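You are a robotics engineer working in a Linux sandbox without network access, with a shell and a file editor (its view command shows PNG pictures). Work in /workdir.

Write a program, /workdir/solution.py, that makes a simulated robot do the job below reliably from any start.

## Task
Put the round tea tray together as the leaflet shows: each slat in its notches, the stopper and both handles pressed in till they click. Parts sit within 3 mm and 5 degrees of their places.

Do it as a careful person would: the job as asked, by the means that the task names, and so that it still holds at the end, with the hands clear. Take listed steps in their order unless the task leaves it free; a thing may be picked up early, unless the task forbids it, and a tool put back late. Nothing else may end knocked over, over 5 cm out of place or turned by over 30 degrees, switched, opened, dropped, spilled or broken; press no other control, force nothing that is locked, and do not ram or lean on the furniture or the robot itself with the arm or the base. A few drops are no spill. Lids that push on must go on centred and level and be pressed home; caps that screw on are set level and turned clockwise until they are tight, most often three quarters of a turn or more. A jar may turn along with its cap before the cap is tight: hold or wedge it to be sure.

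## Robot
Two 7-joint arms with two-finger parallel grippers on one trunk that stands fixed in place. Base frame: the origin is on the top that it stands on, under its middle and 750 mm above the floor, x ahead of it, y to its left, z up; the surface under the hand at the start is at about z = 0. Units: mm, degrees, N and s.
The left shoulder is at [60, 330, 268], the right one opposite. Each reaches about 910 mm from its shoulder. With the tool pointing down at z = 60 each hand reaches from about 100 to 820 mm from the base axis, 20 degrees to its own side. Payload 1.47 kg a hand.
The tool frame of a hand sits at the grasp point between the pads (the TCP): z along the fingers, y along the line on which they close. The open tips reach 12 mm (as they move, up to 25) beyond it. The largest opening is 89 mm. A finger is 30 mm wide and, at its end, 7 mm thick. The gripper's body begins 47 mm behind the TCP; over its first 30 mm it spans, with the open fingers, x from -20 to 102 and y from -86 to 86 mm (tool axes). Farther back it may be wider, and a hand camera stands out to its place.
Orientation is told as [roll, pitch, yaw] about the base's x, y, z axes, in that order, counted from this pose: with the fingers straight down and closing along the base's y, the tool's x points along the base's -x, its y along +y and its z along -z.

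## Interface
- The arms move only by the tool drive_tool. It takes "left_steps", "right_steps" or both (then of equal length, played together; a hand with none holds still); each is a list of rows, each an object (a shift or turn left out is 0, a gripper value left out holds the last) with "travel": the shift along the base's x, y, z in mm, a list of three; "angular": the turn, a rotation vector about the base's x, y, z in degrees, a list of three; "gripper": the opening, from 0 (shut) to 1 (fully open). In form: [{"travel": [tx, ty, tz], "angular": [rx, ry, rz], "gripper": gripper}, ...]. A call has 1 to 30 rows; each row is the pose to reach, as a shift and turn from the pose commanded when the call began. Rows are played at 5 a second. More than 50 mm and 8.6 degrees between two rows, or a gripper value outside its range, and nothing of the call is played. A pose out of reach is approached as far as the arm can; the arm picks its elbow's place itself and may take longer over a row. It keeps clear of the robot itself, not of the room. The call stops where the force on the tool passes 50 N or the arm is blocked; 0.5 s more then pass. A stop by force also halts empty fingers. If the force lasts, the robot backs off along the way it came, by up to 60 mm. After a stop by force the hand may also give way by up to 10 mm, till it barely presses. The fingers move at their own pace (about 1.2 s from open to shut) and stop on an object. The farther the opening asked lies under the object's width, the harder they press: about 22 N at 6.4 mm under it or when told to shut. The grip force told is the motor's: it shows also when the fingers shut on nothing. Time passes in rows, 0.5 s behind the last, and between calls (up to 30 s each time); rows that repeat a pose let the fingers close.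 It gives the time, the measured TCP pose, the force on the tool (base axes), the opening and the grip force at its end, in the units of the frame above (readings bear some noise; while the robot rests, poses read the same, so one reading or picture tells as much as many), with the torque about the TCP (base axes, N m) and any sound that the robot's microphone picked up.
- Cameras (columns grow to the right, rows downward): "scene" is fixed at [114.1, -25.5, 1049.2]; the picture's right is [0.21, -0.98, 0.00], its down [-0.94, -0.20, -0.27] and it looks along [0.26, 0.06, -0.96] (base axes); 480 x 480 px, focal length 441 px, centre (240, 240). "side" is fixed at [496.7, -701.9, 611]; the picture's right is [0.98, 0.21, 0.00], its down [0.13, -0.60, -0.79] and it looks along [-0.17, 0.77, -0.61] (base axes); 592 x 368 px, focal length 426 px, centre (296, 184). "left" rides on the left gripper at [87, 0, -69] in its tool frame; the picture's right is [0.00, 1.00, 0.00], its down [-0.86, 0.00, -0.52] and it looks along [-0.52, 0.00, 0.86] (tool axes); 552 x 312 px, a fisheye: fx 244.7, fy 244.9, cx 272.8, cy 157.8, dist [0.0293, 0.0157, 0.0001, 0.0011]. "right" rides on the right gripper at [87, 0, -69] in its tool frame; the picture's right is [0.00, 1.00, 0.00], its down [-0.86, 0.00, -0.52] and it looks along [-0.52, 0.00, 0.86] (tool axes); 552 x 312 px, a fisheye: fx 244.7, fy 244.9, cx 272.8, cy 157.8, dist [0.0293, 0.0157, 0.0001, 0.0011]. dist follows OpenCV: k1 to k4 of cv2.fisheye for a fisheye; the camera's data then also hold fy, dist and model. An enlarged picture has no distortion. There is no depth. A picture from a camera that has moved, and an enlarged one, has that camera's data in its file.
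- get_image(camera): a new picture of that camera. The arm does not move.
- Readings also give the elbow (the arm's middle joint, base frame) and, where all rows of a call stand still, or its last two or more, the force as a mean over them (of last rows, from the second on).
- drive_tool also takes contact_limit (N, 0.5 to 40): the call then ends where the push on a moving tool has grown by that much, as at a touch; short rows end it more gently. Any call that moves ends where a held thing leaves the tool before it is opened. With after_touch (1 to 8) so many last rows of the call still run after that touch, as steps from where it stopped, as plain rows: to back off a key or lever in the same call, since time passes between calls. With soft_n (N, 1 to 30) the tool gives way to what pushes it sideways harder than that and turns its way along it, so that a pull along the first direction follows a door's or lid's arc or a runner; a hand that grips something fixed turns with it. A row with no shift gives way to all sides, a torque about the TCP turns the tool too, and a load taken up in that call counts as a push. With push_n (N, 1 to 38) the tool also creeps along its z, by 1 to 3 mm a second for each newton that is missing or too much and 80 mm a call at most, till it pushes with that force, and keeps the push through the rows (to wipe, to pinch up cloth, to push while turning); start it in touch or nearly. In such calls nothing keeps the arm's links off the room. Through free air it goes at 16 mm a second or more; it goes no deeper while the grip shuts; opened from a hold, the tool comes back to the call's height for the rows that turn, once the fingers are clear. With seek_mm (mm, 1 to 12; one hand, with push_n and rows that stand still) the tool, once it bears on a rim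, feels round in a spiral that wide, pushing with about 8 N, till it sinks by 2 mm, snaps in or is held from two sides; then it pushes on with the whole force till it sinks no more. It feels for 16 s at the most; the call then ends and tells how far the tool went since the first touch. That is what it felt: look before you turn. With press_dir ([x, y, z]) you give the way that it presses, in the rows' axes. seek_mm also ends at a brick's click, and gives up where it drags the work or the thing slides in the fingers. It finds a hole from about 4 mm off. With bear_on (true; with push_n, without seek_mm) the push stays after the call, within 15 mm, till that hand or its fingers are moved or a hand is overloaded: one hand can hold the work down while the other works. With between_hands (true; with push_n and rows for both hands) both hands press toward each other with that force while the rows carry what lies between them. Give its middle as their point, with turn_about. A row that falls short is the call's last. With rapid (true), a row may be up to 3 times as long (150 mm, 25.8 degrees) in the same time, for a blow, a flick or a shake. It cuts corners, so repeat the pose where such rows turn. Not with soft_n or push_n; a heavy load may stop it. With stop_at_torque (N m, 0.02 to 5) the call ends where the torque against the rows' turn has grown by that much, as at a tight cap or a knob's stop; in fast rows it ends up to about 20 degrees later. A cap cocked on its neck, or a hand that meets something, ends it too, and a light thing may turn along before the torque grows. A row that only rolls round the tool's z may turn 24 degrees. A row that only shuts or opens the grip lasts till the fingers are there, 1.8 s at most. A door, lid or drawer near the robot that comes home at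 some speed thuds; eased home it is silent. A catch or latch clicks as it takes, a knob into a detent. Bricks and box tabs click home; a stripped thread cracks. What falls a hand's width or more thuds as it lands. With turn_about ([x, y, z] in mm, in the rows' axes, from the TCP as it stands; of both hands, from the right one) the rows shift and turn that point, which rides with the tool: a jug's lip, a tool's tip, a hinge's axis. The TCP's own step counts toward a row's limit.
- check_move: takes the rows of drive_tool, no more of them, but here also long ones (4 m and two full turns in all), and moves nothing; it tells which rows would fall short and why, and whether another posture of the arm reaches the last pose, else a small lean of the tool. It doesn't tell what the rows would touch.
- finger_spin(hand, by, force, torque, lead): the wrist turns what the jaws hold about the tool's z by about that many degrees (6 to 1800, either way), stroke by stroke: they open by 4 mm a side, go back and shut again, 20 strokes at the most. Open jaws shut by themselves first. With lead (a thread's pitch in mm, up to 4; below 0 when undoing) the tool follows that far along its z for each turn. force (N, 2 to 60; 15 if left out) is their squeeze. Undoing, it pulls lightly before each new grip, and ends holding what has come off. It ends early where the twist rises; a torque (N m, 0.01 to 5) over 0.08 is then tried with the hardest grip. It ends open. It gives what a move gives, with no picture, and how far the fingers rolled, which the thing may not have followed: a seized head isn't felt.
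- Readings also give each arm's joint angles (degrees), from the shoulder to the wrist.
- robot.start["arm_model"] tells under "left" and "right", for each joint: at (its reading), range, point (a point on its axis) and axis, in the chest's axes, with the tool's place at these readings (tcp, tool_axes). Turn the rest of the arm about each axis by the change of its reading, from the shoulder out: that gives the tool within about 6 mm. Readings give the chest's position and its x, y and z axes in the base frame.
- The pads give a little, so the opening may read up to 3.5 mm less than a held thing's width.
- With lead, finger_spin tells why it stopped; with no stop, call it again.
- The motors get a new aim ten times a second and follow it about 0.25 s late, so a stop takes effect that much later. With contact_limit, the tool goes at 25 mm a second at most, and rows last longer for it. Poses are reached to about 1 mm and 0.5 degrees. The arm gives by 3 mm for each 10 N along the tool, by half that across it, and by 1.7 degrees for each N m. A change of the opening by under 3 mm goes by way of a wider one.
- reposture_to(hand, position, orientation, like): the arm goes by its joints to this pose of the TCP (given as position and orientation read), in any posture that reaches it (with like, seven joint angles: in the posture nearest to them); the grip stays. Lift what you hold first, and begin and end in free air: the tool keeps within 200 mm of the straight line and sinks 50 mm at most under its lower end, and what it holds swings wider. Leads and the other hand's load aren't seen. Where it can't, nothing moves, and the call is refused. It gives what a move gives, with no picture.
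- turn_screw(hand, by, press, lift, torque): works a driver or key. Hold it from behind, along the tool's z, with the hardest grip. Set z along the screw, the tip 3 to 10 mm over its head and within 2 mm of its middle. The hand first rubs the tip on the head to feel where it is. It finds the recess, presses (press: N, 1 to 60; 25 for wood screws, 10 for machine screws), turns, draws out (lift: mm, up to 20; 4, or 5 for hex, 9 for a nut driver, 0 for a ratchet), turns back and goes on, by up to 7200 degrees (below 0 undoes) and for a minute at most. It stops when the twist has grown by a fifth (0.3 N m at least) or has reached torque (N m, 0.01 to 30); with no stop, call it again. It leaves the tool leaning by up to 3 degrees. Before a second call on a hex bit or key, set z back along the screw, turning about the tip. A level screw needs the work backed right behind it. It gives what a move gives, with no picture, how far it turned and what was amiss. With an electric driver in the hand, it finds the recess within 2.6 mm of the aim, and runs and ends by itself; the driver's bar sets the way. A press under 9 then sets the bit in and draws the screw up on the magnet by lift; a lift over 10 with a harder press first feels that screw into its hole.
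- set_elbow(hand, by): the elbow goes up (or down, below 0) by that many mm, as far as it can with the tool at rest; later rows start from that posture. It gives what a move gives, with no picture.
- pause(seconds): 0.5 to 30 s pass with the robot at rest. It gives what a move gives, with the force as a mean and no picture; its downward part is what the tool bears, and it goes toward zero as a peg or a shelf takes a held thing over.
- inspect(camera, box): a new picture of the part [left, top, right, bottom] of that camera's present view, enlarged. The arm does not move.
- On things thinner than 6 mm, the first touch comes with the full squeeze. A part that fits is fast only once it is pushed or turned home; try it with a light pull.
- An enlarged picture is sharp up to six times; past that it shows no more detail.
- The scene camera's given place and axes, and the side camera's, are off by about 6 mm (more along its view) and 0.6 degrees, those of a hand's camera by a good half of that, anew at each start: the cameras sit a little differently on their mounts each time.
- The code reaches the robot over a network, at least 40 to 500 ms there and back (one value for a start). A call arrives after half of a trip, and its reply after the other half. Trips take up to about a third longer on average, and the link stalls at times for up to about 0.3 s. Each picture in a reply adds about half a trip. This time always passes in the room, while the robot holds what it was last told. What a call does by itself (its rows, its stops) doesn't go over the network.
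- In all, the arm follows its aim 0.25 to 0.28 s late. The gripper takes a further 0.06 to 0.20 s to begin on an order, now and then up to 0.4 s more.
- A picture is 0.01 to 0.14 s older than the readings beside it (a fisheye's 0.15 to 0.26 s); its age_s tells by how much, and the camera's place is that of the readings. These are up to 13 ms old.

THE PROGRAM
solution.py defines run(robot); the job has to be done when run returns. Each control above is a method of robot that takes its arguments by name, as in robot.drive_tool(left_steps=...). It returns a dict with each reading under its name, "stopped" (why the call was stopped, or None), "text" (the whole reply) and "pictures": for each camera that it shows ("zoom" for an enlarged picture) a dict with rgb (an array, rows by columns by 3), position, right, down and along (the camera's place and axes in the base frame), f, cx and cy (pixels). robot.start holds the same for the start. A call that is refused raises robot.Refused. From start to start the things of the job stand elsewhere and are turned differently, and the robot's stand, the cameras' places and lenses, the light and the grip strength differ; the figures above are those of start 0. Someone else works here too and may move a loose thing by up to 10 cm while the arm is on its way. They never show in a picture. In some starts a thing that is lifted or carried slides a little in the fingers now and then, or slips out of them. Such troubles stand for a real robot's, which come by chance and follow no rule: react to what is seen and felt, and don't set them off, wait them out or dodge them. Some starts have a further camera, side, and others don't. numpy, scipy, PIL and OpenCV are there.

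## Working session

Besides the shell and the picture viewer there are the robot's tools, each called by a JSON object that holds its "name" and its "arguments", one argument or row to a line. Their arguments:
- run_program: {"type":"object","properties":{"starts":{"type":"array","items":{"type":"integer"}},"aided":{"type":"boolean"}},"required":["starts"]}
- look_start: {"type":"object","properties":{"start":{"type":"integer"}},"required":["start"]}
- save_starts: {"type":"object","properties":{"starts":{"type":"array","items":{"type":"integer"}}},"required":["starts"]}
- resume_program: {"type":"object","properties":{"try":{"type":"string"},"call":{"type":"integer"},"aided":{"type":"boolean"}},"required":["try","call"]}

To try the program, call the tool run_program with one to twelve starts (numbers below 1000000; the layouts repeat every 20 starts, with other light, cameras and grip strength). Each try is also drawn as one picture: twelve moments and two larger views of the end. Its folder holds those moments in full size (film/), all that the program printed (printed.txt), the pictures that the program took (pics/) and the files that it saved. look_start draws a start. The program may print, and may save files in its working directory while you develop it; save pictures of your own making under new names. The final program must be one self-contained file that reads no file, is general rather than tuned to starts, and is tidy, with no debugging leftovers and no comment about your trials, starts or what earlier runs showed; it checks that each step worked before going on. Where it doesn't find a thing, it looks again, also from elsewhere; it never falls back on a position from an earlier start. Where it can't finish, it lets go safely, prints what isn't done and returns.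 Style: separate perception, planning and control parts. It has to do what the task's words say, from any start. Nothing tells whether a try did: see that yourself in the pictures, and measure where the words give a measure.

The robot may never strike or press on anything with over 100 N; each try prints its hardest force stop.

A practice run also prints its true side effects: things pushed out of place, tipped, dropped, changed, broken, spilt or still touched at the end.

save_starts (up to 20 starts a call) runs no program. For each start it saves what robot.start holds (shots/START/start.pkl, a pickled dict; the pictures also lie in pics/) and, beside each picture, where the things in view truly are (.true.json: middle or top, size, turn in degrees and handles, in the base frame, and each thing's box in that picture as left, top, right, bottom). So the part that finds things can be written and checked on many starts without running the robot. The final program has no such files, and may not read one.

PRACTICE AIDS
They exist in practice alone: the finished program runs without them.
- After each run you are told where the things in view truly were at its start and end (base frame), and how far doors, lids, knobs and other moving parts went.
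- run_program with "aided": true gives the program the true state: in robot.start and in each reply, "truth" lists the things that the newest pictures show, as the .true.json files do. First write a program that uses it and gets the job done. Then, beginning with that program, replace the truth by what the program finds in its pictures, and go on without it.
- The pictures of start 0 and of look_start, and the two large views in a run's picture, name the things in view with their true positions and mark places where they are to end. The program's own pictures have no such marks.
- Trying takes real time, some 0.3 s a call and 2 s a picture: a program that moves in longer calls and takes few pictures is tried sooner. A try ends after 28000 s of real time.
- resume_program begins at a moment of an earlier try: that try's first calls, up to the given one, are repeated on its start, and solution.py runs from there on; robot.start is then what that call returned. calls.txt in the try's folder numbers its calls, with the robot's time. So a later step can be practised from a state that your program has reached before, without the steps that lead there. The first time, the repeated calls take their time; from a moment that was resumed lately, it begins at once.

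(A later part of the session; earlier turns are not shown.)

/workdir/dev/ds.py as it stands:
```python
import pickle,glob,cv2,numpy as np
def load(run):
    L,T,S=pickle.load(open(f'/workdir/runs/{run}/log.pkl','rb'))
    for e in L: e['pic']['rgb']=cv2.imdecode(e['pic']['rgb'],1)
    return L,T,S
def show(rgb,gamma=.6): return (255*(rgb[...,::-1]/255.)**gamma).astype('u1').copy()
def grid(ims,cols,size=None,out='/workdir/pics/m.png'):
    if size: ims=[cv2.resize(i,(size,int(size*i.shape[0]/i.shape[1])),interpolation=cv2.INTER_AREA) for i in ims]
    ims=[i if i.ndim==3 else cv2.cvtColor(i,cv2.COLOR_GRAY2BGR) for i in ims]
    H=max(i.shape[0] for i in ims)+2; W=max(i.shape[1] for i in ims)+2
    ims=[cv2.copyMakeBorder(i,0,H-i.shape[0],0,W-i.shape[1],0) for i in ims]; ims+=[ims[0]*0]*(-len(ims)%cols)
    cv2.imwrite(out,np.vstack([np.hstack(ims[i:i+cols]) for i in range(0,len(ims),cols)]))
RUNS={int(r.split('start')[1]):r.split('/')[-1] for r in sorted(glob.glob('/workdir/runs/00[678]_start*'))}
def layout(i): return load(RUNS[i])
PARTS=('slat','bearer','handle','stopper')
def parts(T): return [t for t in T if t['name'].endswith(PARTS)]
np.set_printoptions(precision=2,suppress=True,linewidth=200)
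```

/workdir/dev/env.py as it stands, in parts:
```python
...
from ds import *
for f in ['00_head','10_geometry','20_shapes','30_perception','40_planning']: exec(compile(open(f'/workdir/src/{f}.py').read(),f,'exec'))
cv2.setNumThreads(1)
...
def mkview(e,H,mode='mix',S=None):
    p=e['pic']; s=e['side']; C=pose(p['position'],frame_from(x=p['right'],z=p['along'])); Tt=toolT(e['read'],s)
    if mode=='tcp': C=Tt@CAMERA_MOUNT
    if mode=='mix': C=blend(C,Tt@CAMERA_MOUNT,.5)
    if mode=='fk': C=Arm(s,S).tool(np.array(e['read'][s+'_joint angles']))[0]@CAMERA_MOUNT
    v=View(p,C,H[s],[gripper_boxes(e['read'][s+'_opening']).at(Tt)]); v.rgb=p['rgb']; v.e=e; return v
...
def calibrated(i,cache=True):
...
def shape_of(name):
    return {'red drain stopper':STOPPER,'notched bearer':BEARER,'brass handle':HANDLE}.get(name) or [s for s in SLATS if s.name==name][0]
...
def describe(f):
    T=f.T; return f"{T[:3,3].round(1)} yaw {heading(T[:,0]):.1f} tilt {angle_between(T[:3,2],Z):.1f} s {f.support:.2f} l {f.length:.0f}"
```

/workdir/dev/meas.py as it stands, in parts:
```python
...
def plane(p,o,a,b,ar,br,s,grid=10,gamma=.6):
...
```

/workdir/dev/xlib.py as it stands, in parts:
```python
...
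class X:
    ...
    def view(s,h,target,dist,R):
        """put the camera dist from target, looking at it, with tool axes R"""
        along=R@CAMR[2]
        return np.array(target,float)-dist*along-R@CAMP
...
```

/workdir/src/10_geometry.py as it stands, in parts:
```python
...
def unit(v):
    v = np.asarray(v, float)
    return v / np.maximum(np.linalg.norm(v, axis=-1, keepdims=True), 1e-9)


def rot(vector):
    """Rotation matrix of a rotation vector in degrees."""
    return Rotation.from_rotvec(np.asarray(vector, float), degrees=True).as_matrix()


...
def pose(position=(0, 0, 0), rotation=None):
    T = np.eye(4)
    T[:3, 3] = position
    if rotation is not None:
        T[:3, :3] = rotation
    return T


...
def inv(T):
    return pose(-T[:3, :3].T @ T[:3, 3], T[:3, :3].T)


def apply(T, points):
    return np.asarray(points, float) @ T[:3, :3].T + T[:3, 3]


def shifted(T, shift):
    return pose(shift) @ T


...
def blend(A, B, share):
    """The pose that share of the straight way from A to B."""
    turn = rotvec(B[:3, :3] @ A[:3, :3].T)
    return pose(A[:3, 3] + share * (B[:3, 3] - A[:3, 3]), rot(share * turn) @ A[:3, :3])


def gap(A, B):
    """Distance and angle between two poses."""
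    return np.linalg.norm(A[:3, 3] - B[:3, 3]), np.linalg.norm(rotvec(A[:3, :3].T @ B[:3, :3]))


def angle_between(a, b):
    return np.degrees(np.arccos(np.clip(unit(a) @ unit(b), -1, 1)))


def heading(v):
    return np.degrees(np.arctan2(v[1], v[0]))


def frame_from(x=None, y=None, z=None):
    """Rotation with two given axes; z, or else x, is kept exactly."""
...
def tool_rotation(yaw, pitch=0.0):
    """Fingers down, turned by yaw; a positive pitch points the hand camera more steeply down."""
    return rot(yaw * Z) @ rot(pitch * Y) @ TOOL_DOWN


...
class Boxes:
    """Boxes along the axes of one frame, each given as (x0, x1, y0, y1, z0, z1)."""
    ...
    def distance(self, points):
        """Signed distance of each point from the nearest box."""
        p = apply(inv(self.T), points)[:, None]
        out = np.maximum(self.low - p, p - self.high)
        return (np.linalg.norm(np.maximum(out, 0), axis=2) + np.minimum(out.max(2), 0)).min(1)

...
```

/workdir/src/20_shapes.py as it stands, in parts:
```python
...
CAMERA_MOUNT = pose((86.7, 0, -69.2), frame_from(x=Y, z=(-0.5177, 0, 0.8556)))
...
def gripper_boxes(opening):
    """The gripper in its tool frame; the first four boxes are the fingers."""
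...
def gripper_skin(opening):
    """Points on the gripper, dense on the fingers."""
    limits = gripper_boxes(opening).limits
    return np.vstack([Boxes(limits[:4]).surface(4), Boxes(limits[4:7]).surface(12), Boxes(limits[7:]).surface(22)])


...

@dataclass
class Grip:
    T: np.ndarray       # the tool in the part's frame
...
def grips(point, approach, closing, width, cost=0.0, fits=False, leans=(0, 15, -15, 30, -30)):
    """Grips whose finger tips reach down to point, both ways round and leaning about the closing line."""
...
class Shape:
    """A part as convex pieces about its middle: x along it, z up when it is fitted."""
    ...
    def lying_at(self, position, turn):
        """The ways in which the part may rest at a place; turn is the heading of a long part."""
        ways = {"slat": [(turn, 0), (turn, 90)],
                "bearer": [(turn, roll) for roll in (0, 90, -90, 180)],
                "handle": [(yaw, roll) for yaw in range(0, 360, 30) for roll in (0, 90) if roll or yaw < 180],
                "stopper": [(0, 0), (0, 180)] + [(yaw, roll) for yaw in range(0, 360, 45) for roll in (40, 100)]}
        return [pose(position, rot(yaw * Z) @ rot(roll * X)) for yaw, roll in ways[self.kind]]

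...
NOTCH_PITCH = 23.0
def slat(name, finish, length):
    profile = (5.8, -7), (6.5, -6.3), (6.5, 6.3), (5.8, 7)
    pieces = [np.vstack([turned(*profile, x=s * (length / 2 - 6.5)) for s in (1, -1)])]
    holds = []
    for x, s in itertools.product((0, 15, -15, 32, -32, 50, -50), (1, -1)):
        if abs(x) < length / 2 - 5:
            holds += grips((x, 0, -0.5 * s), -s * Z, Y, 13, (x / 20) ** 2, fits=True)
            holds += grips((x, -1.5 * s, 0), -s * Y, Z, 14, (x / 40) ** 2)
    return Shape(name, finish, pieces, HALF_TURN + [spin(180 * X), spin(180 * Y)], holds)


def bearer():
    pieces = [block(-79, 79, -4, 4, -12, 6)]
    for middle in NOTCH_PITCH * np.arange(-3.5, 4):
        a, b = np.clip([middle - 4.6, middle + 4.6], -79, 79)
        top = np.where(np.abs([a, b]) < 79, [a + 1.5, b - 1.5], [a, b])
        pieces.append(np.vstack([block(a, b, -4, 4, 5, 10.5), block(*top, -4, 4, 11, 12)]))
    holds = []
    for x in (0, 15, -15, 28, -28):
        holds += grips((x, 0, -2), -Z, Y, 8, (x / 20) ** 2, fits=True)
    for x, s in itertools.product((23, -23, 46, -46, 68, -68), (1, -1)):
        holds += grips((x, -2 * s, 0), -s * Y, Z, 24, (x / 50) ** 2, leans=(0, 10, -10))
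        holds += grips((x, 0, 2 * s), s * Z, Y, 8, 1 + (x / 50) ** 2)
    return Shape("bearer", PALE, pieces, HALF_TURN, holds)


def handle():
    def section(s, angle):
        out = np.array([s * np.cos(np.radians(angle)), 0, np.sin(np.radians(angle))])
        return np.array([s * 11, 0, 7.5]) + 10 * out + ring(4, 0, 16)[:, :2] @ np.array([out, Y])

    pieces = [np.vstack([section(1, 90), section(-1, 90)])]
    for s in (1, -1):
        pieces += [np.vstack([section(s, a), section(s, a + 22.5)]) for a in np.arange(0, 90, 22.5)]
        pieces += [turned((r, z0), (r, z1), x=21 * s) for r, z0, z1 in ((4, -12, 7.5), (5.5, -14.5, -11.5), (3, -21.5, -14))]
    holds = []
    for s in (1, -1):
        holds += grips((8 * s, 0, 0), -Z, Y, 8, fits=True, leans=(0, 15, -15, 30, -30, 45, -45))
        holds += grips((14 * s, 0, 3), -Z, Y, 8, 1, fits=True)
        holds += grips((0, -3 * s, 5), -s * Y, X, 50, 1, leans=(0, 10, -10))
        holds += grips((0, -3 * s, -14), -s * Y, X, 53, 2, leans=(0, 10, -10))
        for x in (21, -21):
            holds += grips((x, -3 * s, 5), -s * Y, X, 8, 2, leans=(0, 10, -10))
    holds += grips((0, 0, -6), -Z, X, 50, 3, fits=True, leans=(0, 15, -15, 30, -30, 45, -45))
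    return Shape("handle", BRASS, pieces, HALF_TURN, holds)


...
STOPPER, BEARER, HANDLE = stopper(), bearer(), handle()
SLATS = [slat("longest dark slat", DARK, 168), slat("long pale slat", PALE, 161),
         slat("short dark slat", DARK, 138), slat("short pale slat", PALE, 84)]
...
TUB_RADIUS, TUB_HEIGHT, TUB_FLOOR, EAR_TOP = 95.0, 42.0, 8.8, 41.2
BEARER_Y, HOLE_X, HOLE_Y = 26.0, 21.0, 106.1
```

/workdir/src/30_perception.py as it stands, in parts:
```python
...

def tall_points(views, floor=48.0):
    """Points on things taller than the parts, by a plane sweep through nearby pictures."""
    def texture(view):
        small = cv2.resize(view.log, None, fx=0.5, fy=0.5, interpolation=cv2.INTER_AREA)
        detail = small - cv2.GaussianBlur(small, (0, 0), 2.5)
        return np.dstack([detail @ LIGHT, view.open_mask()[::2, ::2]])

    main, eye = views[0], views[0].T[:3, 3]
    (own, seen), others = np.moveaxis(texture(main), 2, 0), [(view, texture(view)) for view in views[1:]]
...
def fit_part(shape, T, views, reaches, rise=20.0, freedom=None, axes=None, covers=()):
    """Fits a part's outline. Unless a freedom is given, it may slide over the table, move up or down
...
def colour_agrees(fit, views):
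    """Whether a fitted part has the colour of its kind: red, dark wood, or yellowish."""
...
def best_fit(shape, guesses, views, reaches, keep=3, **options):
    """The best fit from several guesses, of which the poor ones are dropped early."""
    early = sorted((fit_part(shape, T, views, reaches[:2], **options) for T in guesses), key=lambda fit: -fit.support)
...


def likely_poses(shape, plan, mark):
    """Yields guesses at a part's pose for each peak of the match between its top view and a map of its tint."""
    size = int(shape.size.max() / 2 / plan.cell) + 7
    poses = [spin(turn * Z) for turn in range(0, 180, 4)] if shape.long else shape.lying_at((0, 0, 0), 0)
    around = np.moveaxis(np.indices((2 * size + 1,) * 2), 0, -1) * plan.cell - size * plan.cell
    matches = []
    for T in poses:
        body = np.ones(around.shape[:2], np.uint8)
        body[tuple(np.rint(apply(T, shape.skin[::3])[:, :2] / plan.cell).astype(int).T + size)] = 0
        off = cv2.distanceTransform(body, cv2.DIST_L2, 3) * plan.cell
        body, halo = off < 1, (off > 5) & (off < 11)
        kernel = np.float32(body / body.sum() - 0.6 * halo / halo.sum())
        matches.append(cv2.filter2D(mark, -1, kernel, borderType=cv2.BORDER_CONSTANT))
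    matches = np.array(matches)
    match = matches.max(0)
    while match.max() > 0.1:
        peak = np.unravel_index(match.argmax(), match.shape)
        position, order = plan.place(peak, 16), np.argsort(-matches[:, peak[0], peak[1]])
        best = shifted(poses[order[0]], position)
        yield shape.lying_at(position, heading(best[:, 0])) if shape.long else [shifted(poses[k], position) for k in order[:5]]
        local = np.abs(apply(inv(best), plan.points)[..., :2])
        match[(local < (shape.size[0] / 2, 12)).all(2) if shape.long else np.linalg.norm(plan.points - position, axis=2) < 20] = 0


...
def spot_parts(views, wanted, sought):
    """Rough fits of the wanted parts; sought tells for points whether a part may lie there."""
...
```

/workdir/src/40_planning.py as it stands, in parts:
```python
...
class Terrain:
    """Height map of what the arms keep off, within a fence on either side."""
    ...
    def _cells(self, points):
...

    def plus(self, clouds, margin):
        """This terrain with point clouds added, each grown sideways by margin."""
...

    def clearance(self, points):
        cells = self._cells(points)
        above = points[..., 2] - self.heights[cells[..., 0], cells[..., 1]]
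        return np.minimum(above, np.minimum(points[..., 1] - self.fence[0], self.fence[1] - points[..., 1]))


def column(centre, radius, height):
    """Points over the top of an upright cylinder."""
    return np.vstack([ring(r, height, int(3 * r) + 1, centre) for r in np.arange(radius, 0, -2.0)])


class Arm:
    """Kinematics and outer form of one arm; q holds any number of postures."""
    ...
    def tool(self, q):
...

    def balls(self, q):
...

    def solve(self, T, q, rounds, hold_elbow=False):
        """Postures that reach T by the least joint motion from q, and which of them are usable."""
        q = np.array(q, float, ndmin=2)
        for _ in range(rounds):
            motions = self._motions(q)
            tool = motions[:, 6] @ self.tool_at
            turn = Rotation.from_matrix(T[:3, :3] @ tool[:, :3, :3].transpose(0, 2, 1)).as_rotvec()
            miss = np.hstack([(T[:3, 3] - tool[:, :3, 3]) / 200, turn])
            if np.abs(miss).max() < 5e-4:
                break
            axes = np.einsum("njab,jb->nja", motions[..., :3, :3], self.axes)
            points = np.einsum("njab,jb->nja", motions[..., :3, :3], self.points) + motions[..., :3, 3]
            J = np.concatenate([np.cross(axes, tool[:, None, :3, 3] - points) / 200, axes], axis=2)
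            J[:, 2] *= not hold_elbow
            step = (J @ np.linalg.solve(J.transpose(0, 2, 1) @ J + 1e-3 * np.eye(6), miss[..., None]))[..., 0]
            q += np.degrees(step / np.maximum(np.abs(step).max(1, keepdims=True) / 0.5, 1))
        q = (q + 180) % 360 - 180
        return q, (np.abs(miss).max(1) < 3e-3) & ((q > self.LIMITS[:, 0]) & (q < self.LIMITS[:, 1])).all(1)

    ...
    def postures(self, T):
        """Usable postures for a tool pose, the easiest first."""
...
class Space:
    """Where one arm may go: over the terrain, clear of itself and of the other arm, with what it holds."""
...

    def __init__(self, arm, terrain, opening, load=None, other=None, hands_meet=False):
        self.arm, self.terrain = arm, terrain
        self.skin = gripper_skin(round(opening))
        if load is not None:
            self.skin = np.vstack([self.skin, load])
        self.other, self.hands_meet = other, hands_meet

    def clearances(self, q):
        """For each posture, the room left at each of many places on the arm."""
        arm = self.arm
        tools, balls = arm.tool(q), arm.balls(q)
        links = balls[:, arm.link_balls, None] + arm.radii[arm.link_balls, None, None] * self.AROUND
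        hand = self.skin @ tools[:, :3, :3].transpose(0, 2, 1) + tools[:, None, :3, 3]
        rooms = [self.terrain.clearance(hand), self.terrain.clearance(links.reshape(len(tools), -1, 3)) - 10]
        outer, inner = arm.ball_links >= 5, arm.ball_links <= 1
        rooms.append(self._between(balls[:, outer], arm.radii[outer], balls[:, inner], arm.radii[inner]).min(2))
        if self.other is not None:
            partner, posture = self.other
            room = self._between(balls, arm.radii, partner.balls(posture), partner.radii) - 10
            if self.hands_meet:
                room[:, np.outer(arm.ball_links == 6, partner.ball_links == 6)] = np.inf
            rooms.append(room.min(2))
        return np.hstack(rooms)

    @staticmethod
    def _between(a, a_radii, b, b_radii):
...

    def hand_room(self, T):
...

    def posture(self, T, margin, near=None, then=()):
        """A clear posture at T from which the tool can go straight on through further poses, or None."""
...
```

View /workdir/pics/m.png

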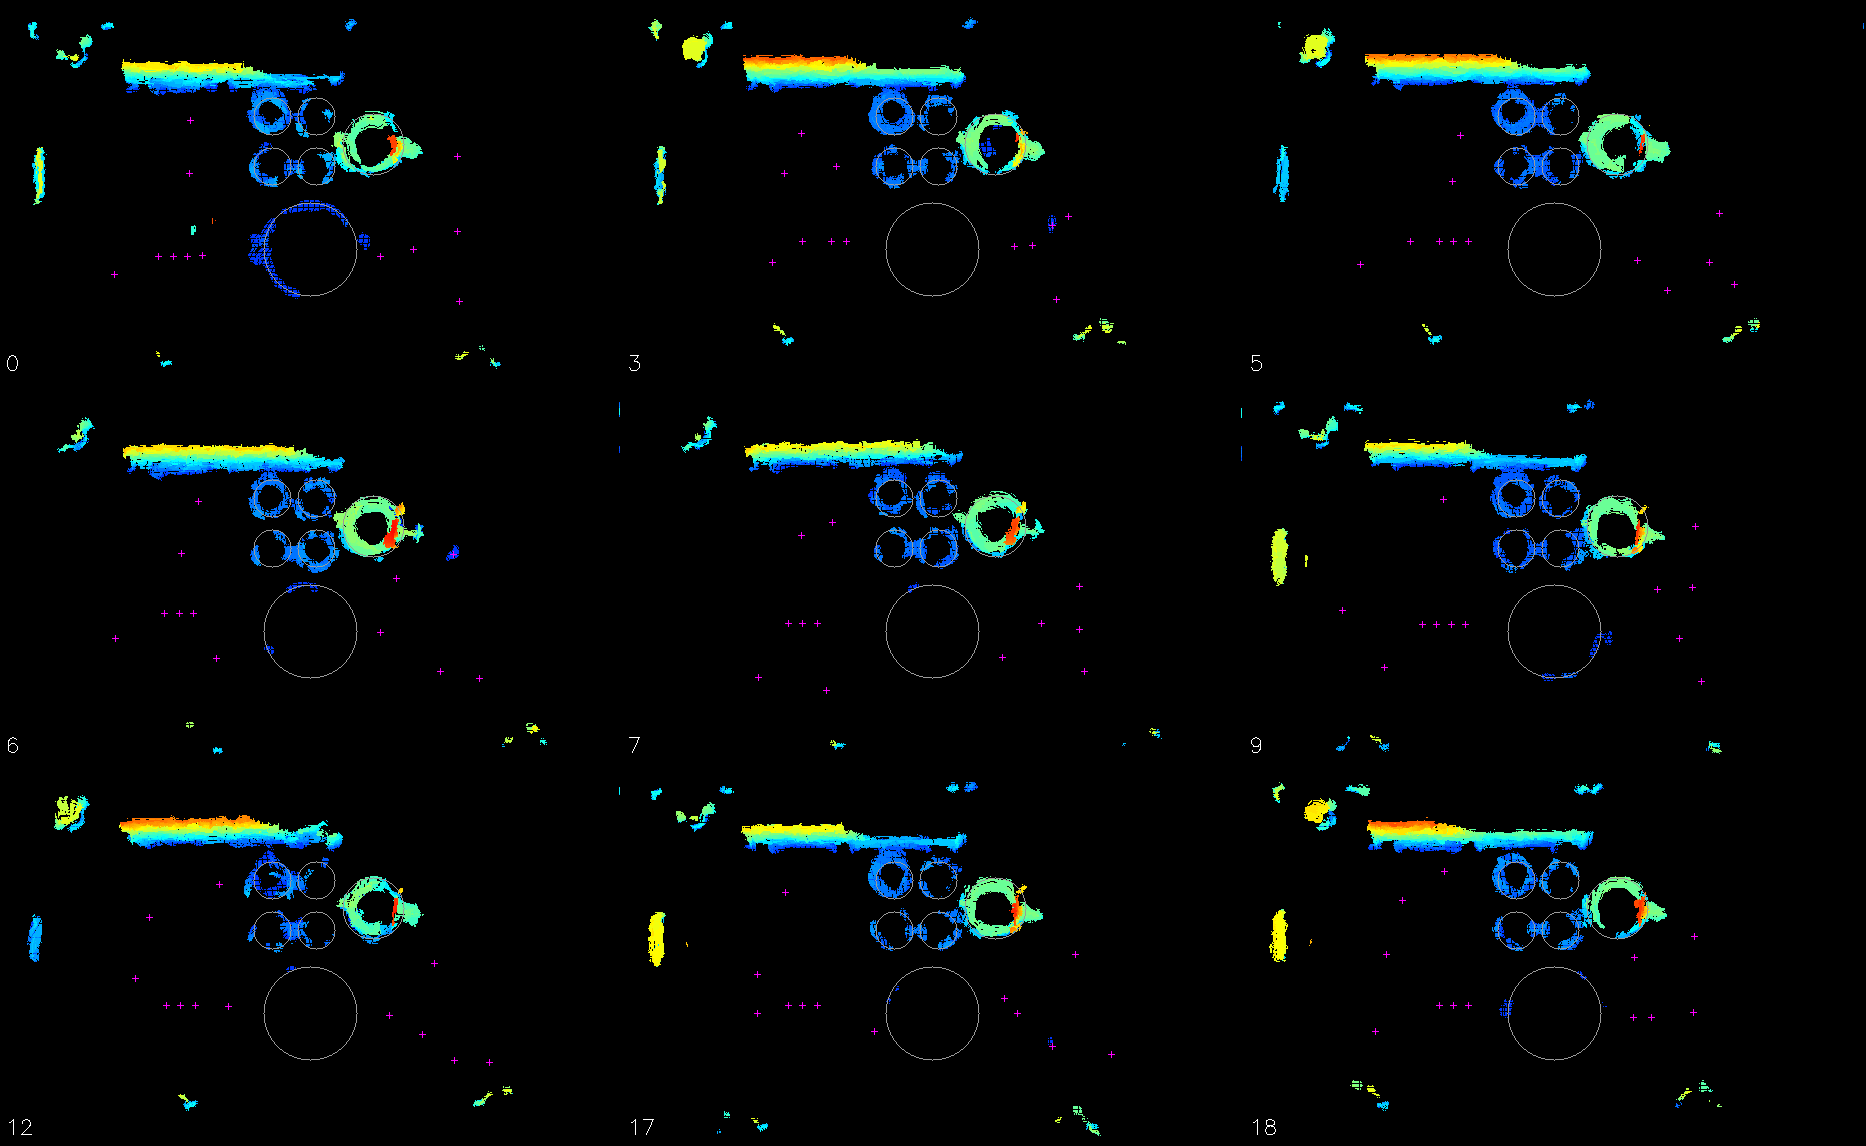

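View /workdir/shots/0/pics/000_side.png

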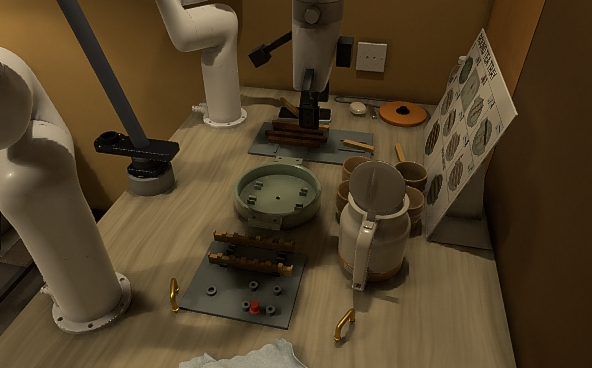

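```bash
cd /workdir; python - <<'E'
p='src/20_shapes.py'; s=open(p).read()
old=s[s.index("    holds = []\n    for s in (1, -1):\n        holds += grips((8 * s"):s.index('    return Shape("handle"')]
new='''    holds = []
    for s in (1, -1):
        holds += grips((8 * s, 0, 0), -Z, Y, 8, fits=True, leans=(0, 15, -15, 30, -30))
        holds += grips((5 * s, 0, 0), -Z, Y, 8, 0.3, fits=True, leans=(0, 15, -15))
        holds += grips((0, -3 * s, 5), -s * Y, X, 50, leans=(0, 10, -10, 20, -20))
        holds += grips((0, -3 * s, 9), -s * Y, X, 50, 1, leans=(0, 10, -10))
        holds += grips((0, -3 * s, -14), -s * Y, X, 53, 2, leans=(0, 10, -10))
        holds += grips((8 * s, 0, 8), Z, Y, 8, 3, leans=(0,))[:0]
'''
new=new.replace("        holds += grips((8 * s, 0, 8), Z, Y, 8, 3, leans=(0,))[:0]\n","")
s=s.replace(old,new)
s=s.replace("holds += grips((x, 0, -0.5 * s), -s * Z, Y, 13,","holds += grips((x, 0, 0), -s * Z, Y, 13,")
s=s.replace("holds += grips((x, -1.5 * s, 0), -s * Y, Z, 14,","holds += grips((x, -s, 0), -s * Y, Z, 14,")
s+='''

@dataclass(eq=False)
class Place:
    """Where a part belongs in the tub's frame; it enters its seat depth mm above that."""
    shape: Shape
    T: np.ndarray
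    depth: float
    clicks: bool = False


def leaflet():
    """The places in the order in which they are filled."""
    places = [Place(STOPPER, pose((0, 0, TUB_FLOOR + 5)), 6, clicks=True)]
    places += [Place(BEARER, pose((0, s * BEARER_Y, TUB_FLOOR + 12)), 12) for s in (1, -1)]
    for notch in (0, 1, -1, 2, -2, 3, -3):
        places.append(Place(SLATS[abs(notch)], pose((notch * NOTCH_PITCH, 0, TUB_FLOOR + 25), rot(90 * Z)), 6))
    return places + [Place(HANDLE, pose((0, s * HOLE_Y, EAR_TOP + 14.5)), 7, clicks=True) for s in (1, -1)]


@lru_cache(maxsize=1)
def tub_skin():
    """Points over the tub's floor, rim and ears."""
    x, y = np.mgrid[-96:96:0.7, -116:116:0.7].reshape(2, -1)
    radius = np.hypot(x, y)
    inside = (radius < TUB_RADIUS) | ((np.abs(x) < 32) & (np.abs(y) < 115.2))
    return np.column_stack([x, y, np.where(radius > 88, TUB_HEIGHT, TUB_FLOOR)])[inside]
'''
open(p,'w').write(s)

p='src/30_perception.py'; s=open(p).read()
s=s.replace("def tall_points(views, floor=48.0):","def tall_points(views, floor=48.0):")
s=s.replace("@dataclass\nclass Fit:",'''def solid_points(points, least=120):
    """The points without the small specks among them."""
    if not len(points):
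        return points
    cells = ((points[:, :2] - points[:, :2].min(0)) // 8).astype(int)
    filled = np.zeros(cells.max(0) + 1, bool)
    filled[tuple(cells.T)] = True
    labels = ndimage.label(filled, np.ones((3, 3)))[0][tuple(cells.T)]
    return points[np.bincount(labels)[labels] >= least]


@dataclass(eq=False)
class Fit:''')
s=s.replace('''def likely_poses(''','''def measure_part(rough, views, covers):
    """A loose part's pose from close pictures, trying each way in which it may lie, or None."""
    shapes = [BEARER, SLATS[1]] if rough.shape in (BEARER, SLATS[1]) else [rough.shape]
    fits = []
    for shape in shapes:
        guesses = [rough.T] + shape.lying_at(rough.T[:3, 3], heading(rough.T[:, 0]))
        fits.append(best_fit(shape, guesses, views, (9, 5, 3, 2, 2, 2), keep=5, rise=8, covers=covers))
    fit = max(fits, key=lambda fit: fit.support)
    return fit if fit.support > 0.45 and colour_agrees(fit, views) else None


def measure_held(shape, guess, tool, views):
    """The pose of a part between the pads of a tool; the pads let it slide and tilt only in their plane."""
    return fit_part(shape, guess, views, (7, 5, 3, 2, 1.5, 1, 1), freedom=(6, 0.4, 4, 1.5, 8, 1), axes=tool[:3, :3])


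def likely_poses(''')
open(p,'w').write(s)

p='src/40_planning.py'; s=open(p).read()
old=s[s.index("    def clearance(self, points):"):s.index("def column(")]
new='''    def at_least(self, height, beyond=-250):
        """This terrain, raised to a height everywhere or from some x on."""
        heights = self.heights.copy()
        rows = heights[int(beyond - self.CORNER[0]):]
        np.maximum(rows, height, out=rows)
        return Terrain(self.fence, heights)

    def filled(self, width):
        """This terrain without its hollows that are narrower than width."""
        return Terrain(self.fence, cv2.morphologyEx(self.heights, cv2.MORPH_CLOSE, np.ones((width, width), np.uint8)))

    def clearance(self, points):
        cells = self._cells(points)
        above = points[..., 2] - self.heights[cells[..., 0], cells[..., 1]]
        return np.minimum(above, np.minimum(points[..., 1] - self.fence[0], self.fence[1] - points[..., 1]))


'''
s=s.replace(old,new)
old=s[s.index("    def __init__(self, arm, terrain, opening, load=None"):s.index("    def clearances(self, q):")]
new='''    def __init__(self, arm, terrain, opening, load=None, other=None, hands_meet=False):
        self.arm, self.terrain, self.other, self.hands_meet = arm, terrain, other, hands_meet
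        self.skin = gripper_skin(round(opening))
        if load is not None:
            self.skin = np.vstack([self.skin, load])

'''
s=s.replace(old,new)
old=s[s.index("        if self.other is not None:"):s.index("        return np.hstack(rooms)")]
new='''        if self.other is not None:
            centres, radii, on_hand = self.other
            room = self._between(balls, arm.radii, centres[None], radii) - 10
            if self.hands_meet:
                room[:, np.outer(arm.ball_links == 6, on_hand)] = np.inf
            else:
                rooms.append(self._between(hand[:, ::-1][:, :200:4], np.zeros(50), centres[None], radii).min(2))
            rooms.append(room.min(2))
'''
s=s.replace(old,new)
s=s.replace('''    def solve(self, T, q, rounds''','''    def obstacle(self, q, load=None):
        """The arm in posture q as balls: their centres, their radii and which are on the hand or its load."""
        carried = np.empty((0, 3)) if load is None else apply(self.tool(q)[0], load[::len(load) // 12 + 1])
        return (np.vstack([self.balls(q)[0], carried]), np.r_[self.radii, np.full(len(carried), 20)],
                np.r_[self.ball_links == 6, np.ones(len(carried), bool)])

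    def solve(self, T, q, rounds''')
open(p,'w').write(s)
E
cat > src/45_bench.py <<'E'
LOW_THINGS = 56.0       # the parts, the tub and their holders all stay under this height
SPARE_OPENING = 9.0


class Bench:
    """What is known of the table: the tub, the parts and what stands around them."""

    def __init__(self, arms, postures):
        self.arms = arms
        spans = [np.abs(arm.balls(q)[0][:, 1]) + arm.radii for arm, q in zip(arms, postures)]
        self.side = max(np.max(spans), 470)
        self.stands = [column((30, 0), 60, 900)] + [column(arm.shoulder[:2], 82, 25) for arm in arms]
        self.fixed = Terrain((-700, self.side)).at_least(280, 200).at_least(400, 550)
        self.tall, self.tub, self.loose, self.fitted, self.mishaps = np.empty((0, 3)), None, [], {}, []

    def take_in(self, tall):
        """Replaces the cautious guess at the surroundings by the tall points that were seen."""
        own = np.any([np.linalg.norm(tall[:, :2] - arm.shoulder[:2], axis=1) < 130 for arm in self.arms], axis=0)
        self.tall = solid_points(tall[~own & (tall[:, 2] > LOW_THINGS + 4)])
        self.bound()

    def bound(self):
        """Fences the table in at a wall that was seen, or else not far beyond the parts."""
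        spread = np.vstack([fit.cloud for fit in self.loose] + [[470, 0, 0]]).max(0)
        wall = self.tall[(self.tall[:, 1] > 460) & (self.tall[:, 0] < 520), 1]
        side = max(np.median(wall) - 12 if len(wall) else spread[1] + 55, self.side)
        spires = self.tall[(self.tall[:, 2] > 175) & (self.tall[:, 0] < spread[0] + 50)] + 15 * Z
        self.fixed = Terrain((-700, side)).plus([self.tall], 6).filled(71).plus([spires], 28).plus(self.stands, 0)
        self.fixed = self.fixed.at_least(400, max(spread[0] + 100, 620))

    def may_hold_parts(self, points):
        """Whether points lie on the open table, within the arms' reach and off the fitted parts."""
        reach = np.min([np.linalg.norm(points[..., :2] - arm.shoulder[:2], axis=-1) for arm in self.arms], axis=0)
        taken = self.fixed.plus([fit.cloud + 99 * Z for fit in self.fitted_parts()], 3)
        return (reach < 640) & (points[..., 1] > -560) & (taken.clearance(points * (1, 1, 0) + LOW_THINGS * Z) > 0)

    def fitted_parts(self):
        return [Fit(self.tub @ T, 1, 0, place.shape) for place, T in self.fitted.items()]

    def covers(self, without=None):
        """Boxes round the parts, for telling what they hide."""
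        return [Boxes(np.column_stack([-fit.shape.size, fit.shape.size]) / 2, fit.T)
                for fit in self.fitted_parts() + self.loose if fit is not without and fit.shape.long]

    def terrain(self, without=None):
        """Everything on the table but one part."""
        if self.tub is None:
            return self.fixed
        tray = [apply(self.tub, tub_skin())] + [fit.cloud for fit in self.fitted_parts()]
        return self.fixed.plus(tray, 0).plus([fit.cloud for fit in self.loose if fit is not without], 2)

    def airspace(self):
        return self.terrain().at_least(LOW_THINGS)

    def goal(self, place):
        """The pose for a part; the slats follow the notches of the bearers as they were fitted."""
        along = [T[0, 3] for other, T in self.fitted.items() if other.shape is BEARER]
        return self.tub @ shifted(place.T, np.mean(along) * X if place.shape.kind == "slat" and along else 0 * X)

    def wariness(self, T):
        """A cost for tool poses near which something went wrong."""
        return 3.0 * sum(distance < 12 and angle < 20 for distance, angle in (gap(T, other) for other in self.mishaps))


def viewpoint(target, distance, yaw, pitch):
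    """The tool pose from which the hand camera looks at a target."""
    R = tool_rotation(yaw, pitch)
    return pose(target - R @ (distance * CAMERA_MOUNT[:3, :3] @ unit((0, -0.07, 1)) + CAMERA_MOUNT[:3, 3]), R)


CLOSE_VIEWS = sorted(itertools.product(range(-140, 141, 20), (0, 20, 40, 55, -15, -30), (1, 1.25, 1.5, 1.9)),
                     key=lambda view: (view[0] / 70) ** 2 + ((view[1] - 10) / 35) ** 2 + 6 * view[2])
ROUND_VIEWS = [(-110, 5, 1), (-55, 50, 1), (0, 0, 1), (55, 50, 1), (110, 5, 1), (55, -10, 1), (-55, -10, 1), (0, 35, 1)]


def backed(T, distance):
    """A tool pose drawn back along the fingers."""
    return T @ pose(-distance * Z)


def hands_clear(taker, held_width, taken_width):
    """Whether a second tool, at pose taker in the first one's frame, can come and take over without touching."""
    moments = [(held_width, taken_width + SPARE_OPENING, backed(taker, d)) for d in (0, 15, 40)]
    moments += [(held_width + SPARE_OPENING, taken_width, shifted(taker, d * Z)) for d in (0, 15, 40)]
    return all(gripper_boxes(first).distance(apply(T, gripper_skin(round(second)))).min() > 2.4
               for first, second, T in moments)


@dataclass
class Reach:
    """A tool pose, the pose in free air from which the tool goes there straight, and the posture at that."""
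    T: np.ndarray
    hover: np.ndarray
    q: np.ndarray
    grip: Grip = None


class Planner:
    """Chooses grips, and the poses for picking, passing and fitting a part."""

    def __init__(self, bench):
        self.bench, self.ground, self.air = bench, bench.terrain(), bench.airspace()

    def fitting(self, arm, place, held, width):
        """How an arm fits a part that it holds at pose held, or None."""
        load = apply(held, place.shape.outline)
        space, close = Space(arm, self.air, width, load), Space(arm, self.ground, width + 2)
        options = []
        for T in (self.bench.goal(place) @ S @ inv(held) for S in place.shape.symmetries):
            if T[2, 2] < -0.68 and close.hand_room(T) > -0.5:
                hover = shifted(T, max(LOW_THINGS + 8 - apply(T, space.skin)[:, 2].min(), 20) * Z)
                awkward = angle_between(T[:3, 0] * (1, 1, 0), (T[:3, 3] - arm.shoulder) * (1, 1, 0))
                options.append((awkward / 90 + self.bench.wariness(T), T, hover))
        for _, T, hover in sorted(options, key=lambda option: option[0]):
            q = space.posture(hover, 4, then=[T])
            if q is not None:
                return Reach(T, hover, q)
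        return None

    def passings(self, giver, taker, place, held, width):
        """Yields the reaches of two arms for passing a part into a grip in which it can be fitted."""
        load = apply(held, place.shape.outline)
        space = Space(giver, self.air, width, load)
        usable = (grip for grip in place.shape.grips if grip.fits and hands_clear(held @ grip.T, width, grip.width)
                  and self.fitting(taker, place, inv(grip.T), grip.width))
        for grip in itertools.islice(usable, 6):
            for T in self._meetings(giver, taker, held, held @ grip.T):
                q = space.posture(T, 15, then=[backed(T, 75)])
                if q is None:
                    continue
                theirs, other = T @ held @ grip.T, giver.obstacle(q, load)
                near = Space(taker, self.air, grip.width + SPARE_OPENING, other=other, hands_meet=True)
                far = Space(taker, self.air, grip.width + SPARE_OPENING, other=other)
                taken = near.posture(backed(theirs, 85), 10, then=[theirs])
                if taken is not None and near.hand_room(theirs) > 15 and far.clearances(taken).min() > 0:
                    yield Reach(T, T, q), Reach(theirs, backed(theirs, 85), taken, grip)
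                    break

    def _meetings(self, giver, taker, held, theirs):
        """Poses for the giving tool in which both tools come from their own sides, the lower ones first."""
        across = unit(Z - theirs[:3, 2])
        down = unit(Z + theirs[:3, 2] + 0.01 * X) if theirs[2, 2] > -0.95 else X
        own = frame_from(x=across, y=down)
        toward = unit(taker.shoulder - giver.shoulder)
        options = []
        for x, z, tip, swing in itertools.product((290, 240), (130, 170, 220), (0, 30, -30, 60, -60, 90, 180), (0, 20, -20)):
            R = rot(swing * Z) @ rot(-tip * Y) @ frame_from(x=toward, y=-Z) @ own.T
            T = pose(np.array([x, self.bench.tub[1, 3] / 2, z]) - R @ held[:3, 3], R)
            options.append((z / 60 + abs(tip) / 40 + abs(swing) / 25 - x / 100 + self.bench.wariness(T), T))
        return [T for _, T in sorted(options, key=lambda option: option[0])[:40]]

    def pickings(self, arm, partner, fit, place):
        """Yields the reaches for picking up a part that can then be fitted, if need be by the partner."""
        low = fit.cloud[:, 2].min()
        ground = self.bench.terrain(fit).plus([column(fit.T[:2, 3], 60, max(low - 1.5, 0))], 0)
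        options = []
        for grip in fit.shape.grips:
            T = fit.T @ grip.T
            if T[2, 2] < -0.72:
                slant = (angle_between(T[:3, 2], -Z) / 25) ** 2
                awkward = angle_between(T[:3, 0] * (1, 1, 0), (T[:3, 3] - arm.shoulder) * (1, 1, 0)) / 180
                options.append((grip.cost + slant + awkward + 8 * (not grip.fits) + self.bench.wariness(T), T, grip))
        for _, T, grip in sorted(options, key=lambda option: option[0]):
            opening = grip.width + SPARE_OPENING
            space, close = Space(arm, self.air, opening), Space(arm, ground, opening)
            hover = backed(T, max((LOW_THINGS + 8 - apply(T, space.skin)[:, 2].min()) / -T[2, 2], 45))
            if min(close.hand_room(blend(T, hover, share)) for share in (0, 0.2, 0.5)) < -1:
                continue
            q = space.posture(hover, 4, then=[T, *self.lifting(T, fit)])
            if q is not None and (self.fitting(arm, place, inv(grip.T), grip.width)
                                  or any(self.passings(arm, partner, place, inv(grip.T), grip.width))):
                yield Reach(T, hover, q, grip)

    def lifting(self, T, fit):
        """The tool poses that lift a part, first drawing it out from under the tub's ear if it lies there."""
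        cloud, poses = apply(inv(self.bench.tub), fit.cloud), []
        under = cloud[(np.abs(cloud[:, 0]) < 35) & (np.abs(cloud[:, 1]) > 93) & (np.abs(cloud[:, 1]) < 118)]
        if len(under) and under[:, 2].max() < EAR_TOP - 8:
            outward = np.sign(under[0, 1]) * (119 - np.abs(under[:, 1]).min()) * self.bench.tub[:3, 1]
            poses = [shifted(T, 4 * Z), shifted(T, 4 * Z + outward)]
        last = poses[-1] if poses else T
        return poses + [shifted(last, max(LOW_THINGS + 8 - fit.cloud[:, 2].min(), 25) * Z)]
E
cd dev; sed -i "s/'40_planning'\]/'40_planning','45_bench']/" env.py; cat > t_plan.py <<'E'
from env import *
WANT=[p.shape for p in leaflet()]
def scene(i):
    fn=f'/workdir/dev/scene_{i}.pkl'
    L,T,S,H,tub=calibrated(i)
    arms=[Arm(s,S) for s in('right','left')]; b=Bench(arms,[np.array(S[s+'_joint angles']) for s in('right','left')]); b.tub=tub
    b.take_in(np.vstack(pickle.load(open(f'/tmp/tall_{i}.pkl','rb'))))
    if os.path.exists(fn): F=[Fit(t,1,0,shape_of(n)) for n,t in pickle.load(open(fn,'rb'))]
    else:
        V=[mkview(e,H) for e in L if e['tag']=='survey' and e['k']==0]
        b.loose=R=spot_parts(V,WANT,b.may_hold_parts); F=[]; print('found',len(R))
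        for r in R:
            t=min(parts(T),key=lambda t:np.linalg.norm(r.T[:3,3]-t['centre']))
            V=[mkview(e,H) for e in L if e['tag']=='part' and e['truth']['centre']==t['centre']][:2]
            f=measure_part(r,V,b.covers(r))
            tilt=f and angle_between(f.T[:3,2],Z); tt=t['tilt']
            if f and f.shape.kind=='slat': tilt=min(tilt,180-tilt); tt=min(tt,180-tt)
            if f is None or f.shape is not shape_of(t['name']) or np.abs(f.T[:3,3]-t['centre']).max()>2 or abs(tilt-tt)>8: print('   ODD',t['name'],t['centre'],t['tilt'],len(V),f and (f.shape.name,describe(f)))
            F.append((t['name'],(f or r).T))
        pickle.dump(F,open(fn,'wb')); F=[Fit(t,1,0,shape_of(n)) for n,t in F]
    b.loose=F; b.bound(); return b,arms
if __name__=='__main__':
  for i in map(int,sys.argv[1:]):
    b,arms=scene(i); out=[]; T0=time.time()
    for place in leaflet():
        f=next((f for f in b.loose if f.shape is place.shape),None)
        if f is None: out.append('MISSING'); continue
        t0=time.time(); P=Planner(b)
        order=sorted(arms,key=lambda a:np.linalg.norm(a.shoulder-f.T[:3,3])); r=None
        for a,o in (order,order[::-1]):
            r=next(P.pickings(a,o,f,place),None)
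            if r: break
        if r is None: out.append(f'NONE({f.shape.name} {f.T[:3,3].round()})')
        else:
            s=('' if a is order[0] else 'far')+'%.1f'%r.grip.cost
            if not P.fitting(a,place,inv(r.grip.T),r.grip.width):
                g,t=next(P.passings(a,o,place,inv(r.grip.T),r.grip.width)); s+=f'>{t.grip.cost:.1f}@{g.T[2,3]:.0f}'
            out.append(s+(f'[{time.time()-t0:.0f}s]' if time.time()-t0>4 else ''))
        b.loose.remove(f); b.fitted[place]=place.T
    print(i,'fence',round(b.fixed.fence[1]),*out,'%.0fs'%(time.time()-T0),flush=True)
E
(timeout 570 python t_plan.py $(seq 0 9) > /tmp/a.txt 2>&1 &  timeout 570 python t_plan.py $(seq 10 19) > /tmp/b.txt 2>&1; wait); cat /tmp/a.txt /tmp/b.txt
```

```text
found 12
   ODD short pale slat [560.0, 239.0, 7.0] 0 0 None
0 fence 530 0.0 0.0 0.0 0.6 0.6 3.1 0.6 0.0 NONE(short pale slat [560. 239.  10.]) 0.6>1.1@231[6s] 0.0 far0.0 13s
found 12
1 fence 527 far0.0>1.0@133 0.6 0.0 0.0 0.0 0.0 0.0 0.0 0.0 0.6 2.2 0.0 9s
found 12
2 fence 534 0.6 0.0 0.0 0.0 0.0 0.0 0.0 0.0 0.6>1.1@231[11s] 0.0 0.2>0.3@148 far0.0>0.3@187 22s
found 12
3 fence 531 far0.0 0.6 0.0 0.0 0.6 0.0 0.6 0.6 0.0 0.0 0.0 0.0 10s
found 12
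4 fence 531 0.6 0.0 0.0 0.6 0.0 0.0>6.2@147 0.0 0.6 0.0 0.6>1.1@176 2.2 0.0 10s
found 12
5 fence 579 0.0>1.0@220 0.0 0.6 0.6 0.6 0.6 0.6 1.1 0.0 0.0 1.0>0.3@152 far0.0 9s
found 12
   ODD short pale slat [561.0, 323.0, 12.0] 7 2 ('long pale slat', '[523.4 323.1  17.5] yaw 180.0 tilt 7.5 s 0.67 l 364')
   ODD notched bearer [207.0, -239.0, 12.0] 0 2 None
6 fence 470 0.6 0.8>0.0@146 1.1 0.0 0.0 MISSING 1.1 0.0 0.6 0.0 0.0 NONE(handle [407. -73.  23.]) 9s
found 11
7 fence 565 0.0 0.0 0.0 0.0 0.0 far0.0>6.2@147[10s] 0.7>2.6@151[4s] 0.0 0.6 0.0 far0.0>0.3@187 MISSING 22s
found 12
8 fence 533 0.0>1.0@220 0.0 0.0 0.0 0.0 0.0 0.0 0.0 0.0 1.1>0.6@157 0.0 far0.0>0.3@187[4s] 13s
found 12
10 fence 530 2.2 0.0 0.0 0.0 0.6 0.0 0.0 0.0 0.0 0.0 0.0 0.0 9s
found 12
   ODD short dark slat [422.0, 321.0, 13.0] 23 2 ('short dark slat', '[422.9 320.7  14.9] yaw 166.5 tilt 8.9 s 0.52 l 504')
   ODD red drain stopper [334.0, -342.0, 9.0] 100 2 ('stopper', '[ 333.2 -340.6    6.6] yaw -0.6 tilt 99.5 s 0.64 l 76')
11 fence 530 0.0>1.0@133 0.0 0.0 0.0 0.0 3.1 0.0 0.0 0.0 0.0 0.6 far0.6 9s
found 12
12 fence 587 far0.0 0.0 0.2>0.6@236 0.6 0.6 0.6 0.6 0.0 far3.1>0.0@195 0.0 1.0>0.3@147 far0.0 14s
found 12
13 fence 484 0.6 2.2 0.5>1.1@140 2.2 0.0>6.2@147 0.0 0.6 0.6 0.0 0.6>1.1@141[10s] 0.0 0.0 23s
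found 12
14 fence 579 2.2 0.0 0.0 0.0 0.6 0.6 0.6 0.6 0.0 0.0 far0.0>0.3@237 0.6 11s
found 12
15 fence 480 0.0 0.0 0.0 0.0 0.0 2.2 0.0 0.0 0.0 0.0 0.0 far0.0>0.3@187 10s
found 12
16 fence 530 0.6 0.0 0.0 0.0>6.2@147[5s] 1.1 4.8 0.6 0.0 0.0 0.0 0.0 NONE(handle [ 360. -292.   16.]) 16s
found 12
17 fence 485 2.0 0.0 0.6 0.0 0.0 0.1>2.6@147[6s] 0.0>6.8@147 0.0 0.0 0.0 0.2>0.3@150 0.6 16s
found 12
18 fence 484 0.0 0.6 0.6 0.0 0.0 0.0 0.0 2.2 NONE(short pale slat [536. 170.   7.]) 0.6>1.1@232 0.6 NONE(handle [ 362. -211.   22.]) 10s
```

```bash
cd /workdir; python - <<'E'
p='src/20_shapes.py'; s=open(p).read()
s=s.replace("itertools.product((0, 15, -15, 32, -32, 50, -50), (1, -1))","itertools.product((0, 15, -15, 35, -35, 50, -50), (1, -1))")
s=s.replace("-s * Y, Z, 14, (x / 40) ** 2)","-s * Y, Z, 14, abs(abs(x) - 40) / 8)")
s=s.replace("-s * Y, Z, 24, (x / 50) ** 2, leans","-s * Y, Z, 24, abs(abs(x) - 46) / 15, leans").replace("s * Z, Y, 8, 1 + (x / 50) ** 2)","s * Z, Y, 8, abs(abs(x) - 46) / 15)")
open(p,'w').write(s)
p='src/45_bench.py'; s=open(p).read()
s=s.replace("spread = np.vstack([fit.cloud for fit in self.loose] + [[470, 0, 0]]).max(0)","spread = np.vstack([fit.cloud for fit in self.loose]).max(0) if self.loose else np.array([520, 560])")
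open(p,'w').write(s)
E
cd dev; rm scene_6.pkl scene_7.pkl; cat > t_why.py <<'E'
from t_plan import *
import collections
ims=[]
for a in sys.argv[1:]:
    i,x,y=map(int,a.split(',')); b,arms=scene(i); fit=min(b.loose,key=lambda f:np.hypot(*(f.T[:2,3]-(x,y)))); P=Planner(b)
    print(i,fit.shape.name,describe(fit))
    places=[p for p in leaflet() if p.shape is fit.shape]
    for arm,partner in (arms,arms[::-1]):
        C=collections.Counter(); low=fit.cloud[:,2].min(); ground=b.terrain(fit).plus([column(fit.T[:2,3],60,max(low-1.5,0))],0); best=-99
        for grip in fit.shape.grips:
            T=fit.T@grip.T
            if T[2,2]>-.72: continue
            opening=grip.width+SPARE_OPENING; space,close=Space(arm,P.air,opening),Space(arm,ground,opening)
            hover = backed(T, max((LOW_THINGS + 8 - apply(T, space.skin)[:, 2].min()) / -T[2, 2], 45))
            r=min(close.hand_room(blend(T, hover, share)) for share in (0, 0.2, 0.5)); best=max(best,r)
            if r<-1: C['room']+=1; continue
            if space.hand_room(hover)<4: C['hoverroom']+=1; continue
            if not len(arm.postures(hover)): C['ik']+=1; continue
            if space.posture(hover,4) is None: C['links']+=1; continue
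            if space.posture(hover,4,then=[T,*P.lifting(T,fit)]) is None: C['line']+=1; continue
            C['ok'+str([bool(P.fitting(arm,p,inv(grip.T),grip.width)) for p in places])]+=1
        print('  ',arm.shoulder[1].round(),dict(C),round(best,1))
    h=ground.heights[300:1000,300:1400]; im=cv2.applyColorMap(np.clip(np.sqrt(h/400)*255,0,255).astype('u1'),cv2.COLORMAP_JET)
    for p in fit.cloud[::20]: cv2.circle(im,(int(p[1]+500),int(p[0]-50)),1,(255,255,255))
    ims.append(im[::-1,::-1])
grid(ims,2,800)
E
python t_why.py 0,560,239 6,407,-73 16,360,-292 18,536,170 18,362,-211 7,391,-194
```

```text
0 short pale slat [560.1 239.1   9.8] yaw 101.3 tilt 0.5 s 1.00 l 0
   -330.0 {'room': 48, 'ik': 2} -0.1
   330.0 {'room': 48, 'ok[False, False]': 2} -0.1
found 11
6 handle [406.6 -72.7  22.7] yaw 94.4 tilt 1.1 s 1.00 l 0
   -330.0 {'room': 32} -99
   330.0 {'room': 32} -99
16 handle [ 359.6 -291.8   15.6] yaw -84.1 tilt 91.9 s 1.00 l 0
   -330.0 {'room': 22} -2.9
   330.0 {'room': 22} -2.9
18 short pale slat [536.1 169.8   6.9] yaw 105.1 tilt 1.3 s 1.00 l 0
   -330.0 {'room': 50} -26.7
   330.0 {'room': 50} -26.7
18 handle [ 362.5 -211.1   22.4] yaw 97.3 tilt 0.9 s 1.00 l 0
   -330.0 {'room': 32} -52.8
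   330.0 {'room': 32} -52.8
found 11
7 stopper [ 305.1 -193.4   19.8] yaw -8.9 tilt 1.2 s 1.00 l 0
   -330.0 {'ok[True]': 86, 'ik': 34, 'line': 2, 'room': 2} 18.4
   330.0 {'ok[True]': 104, 'links': 6, 'ik': 12, 'room': 2} 18.4
```

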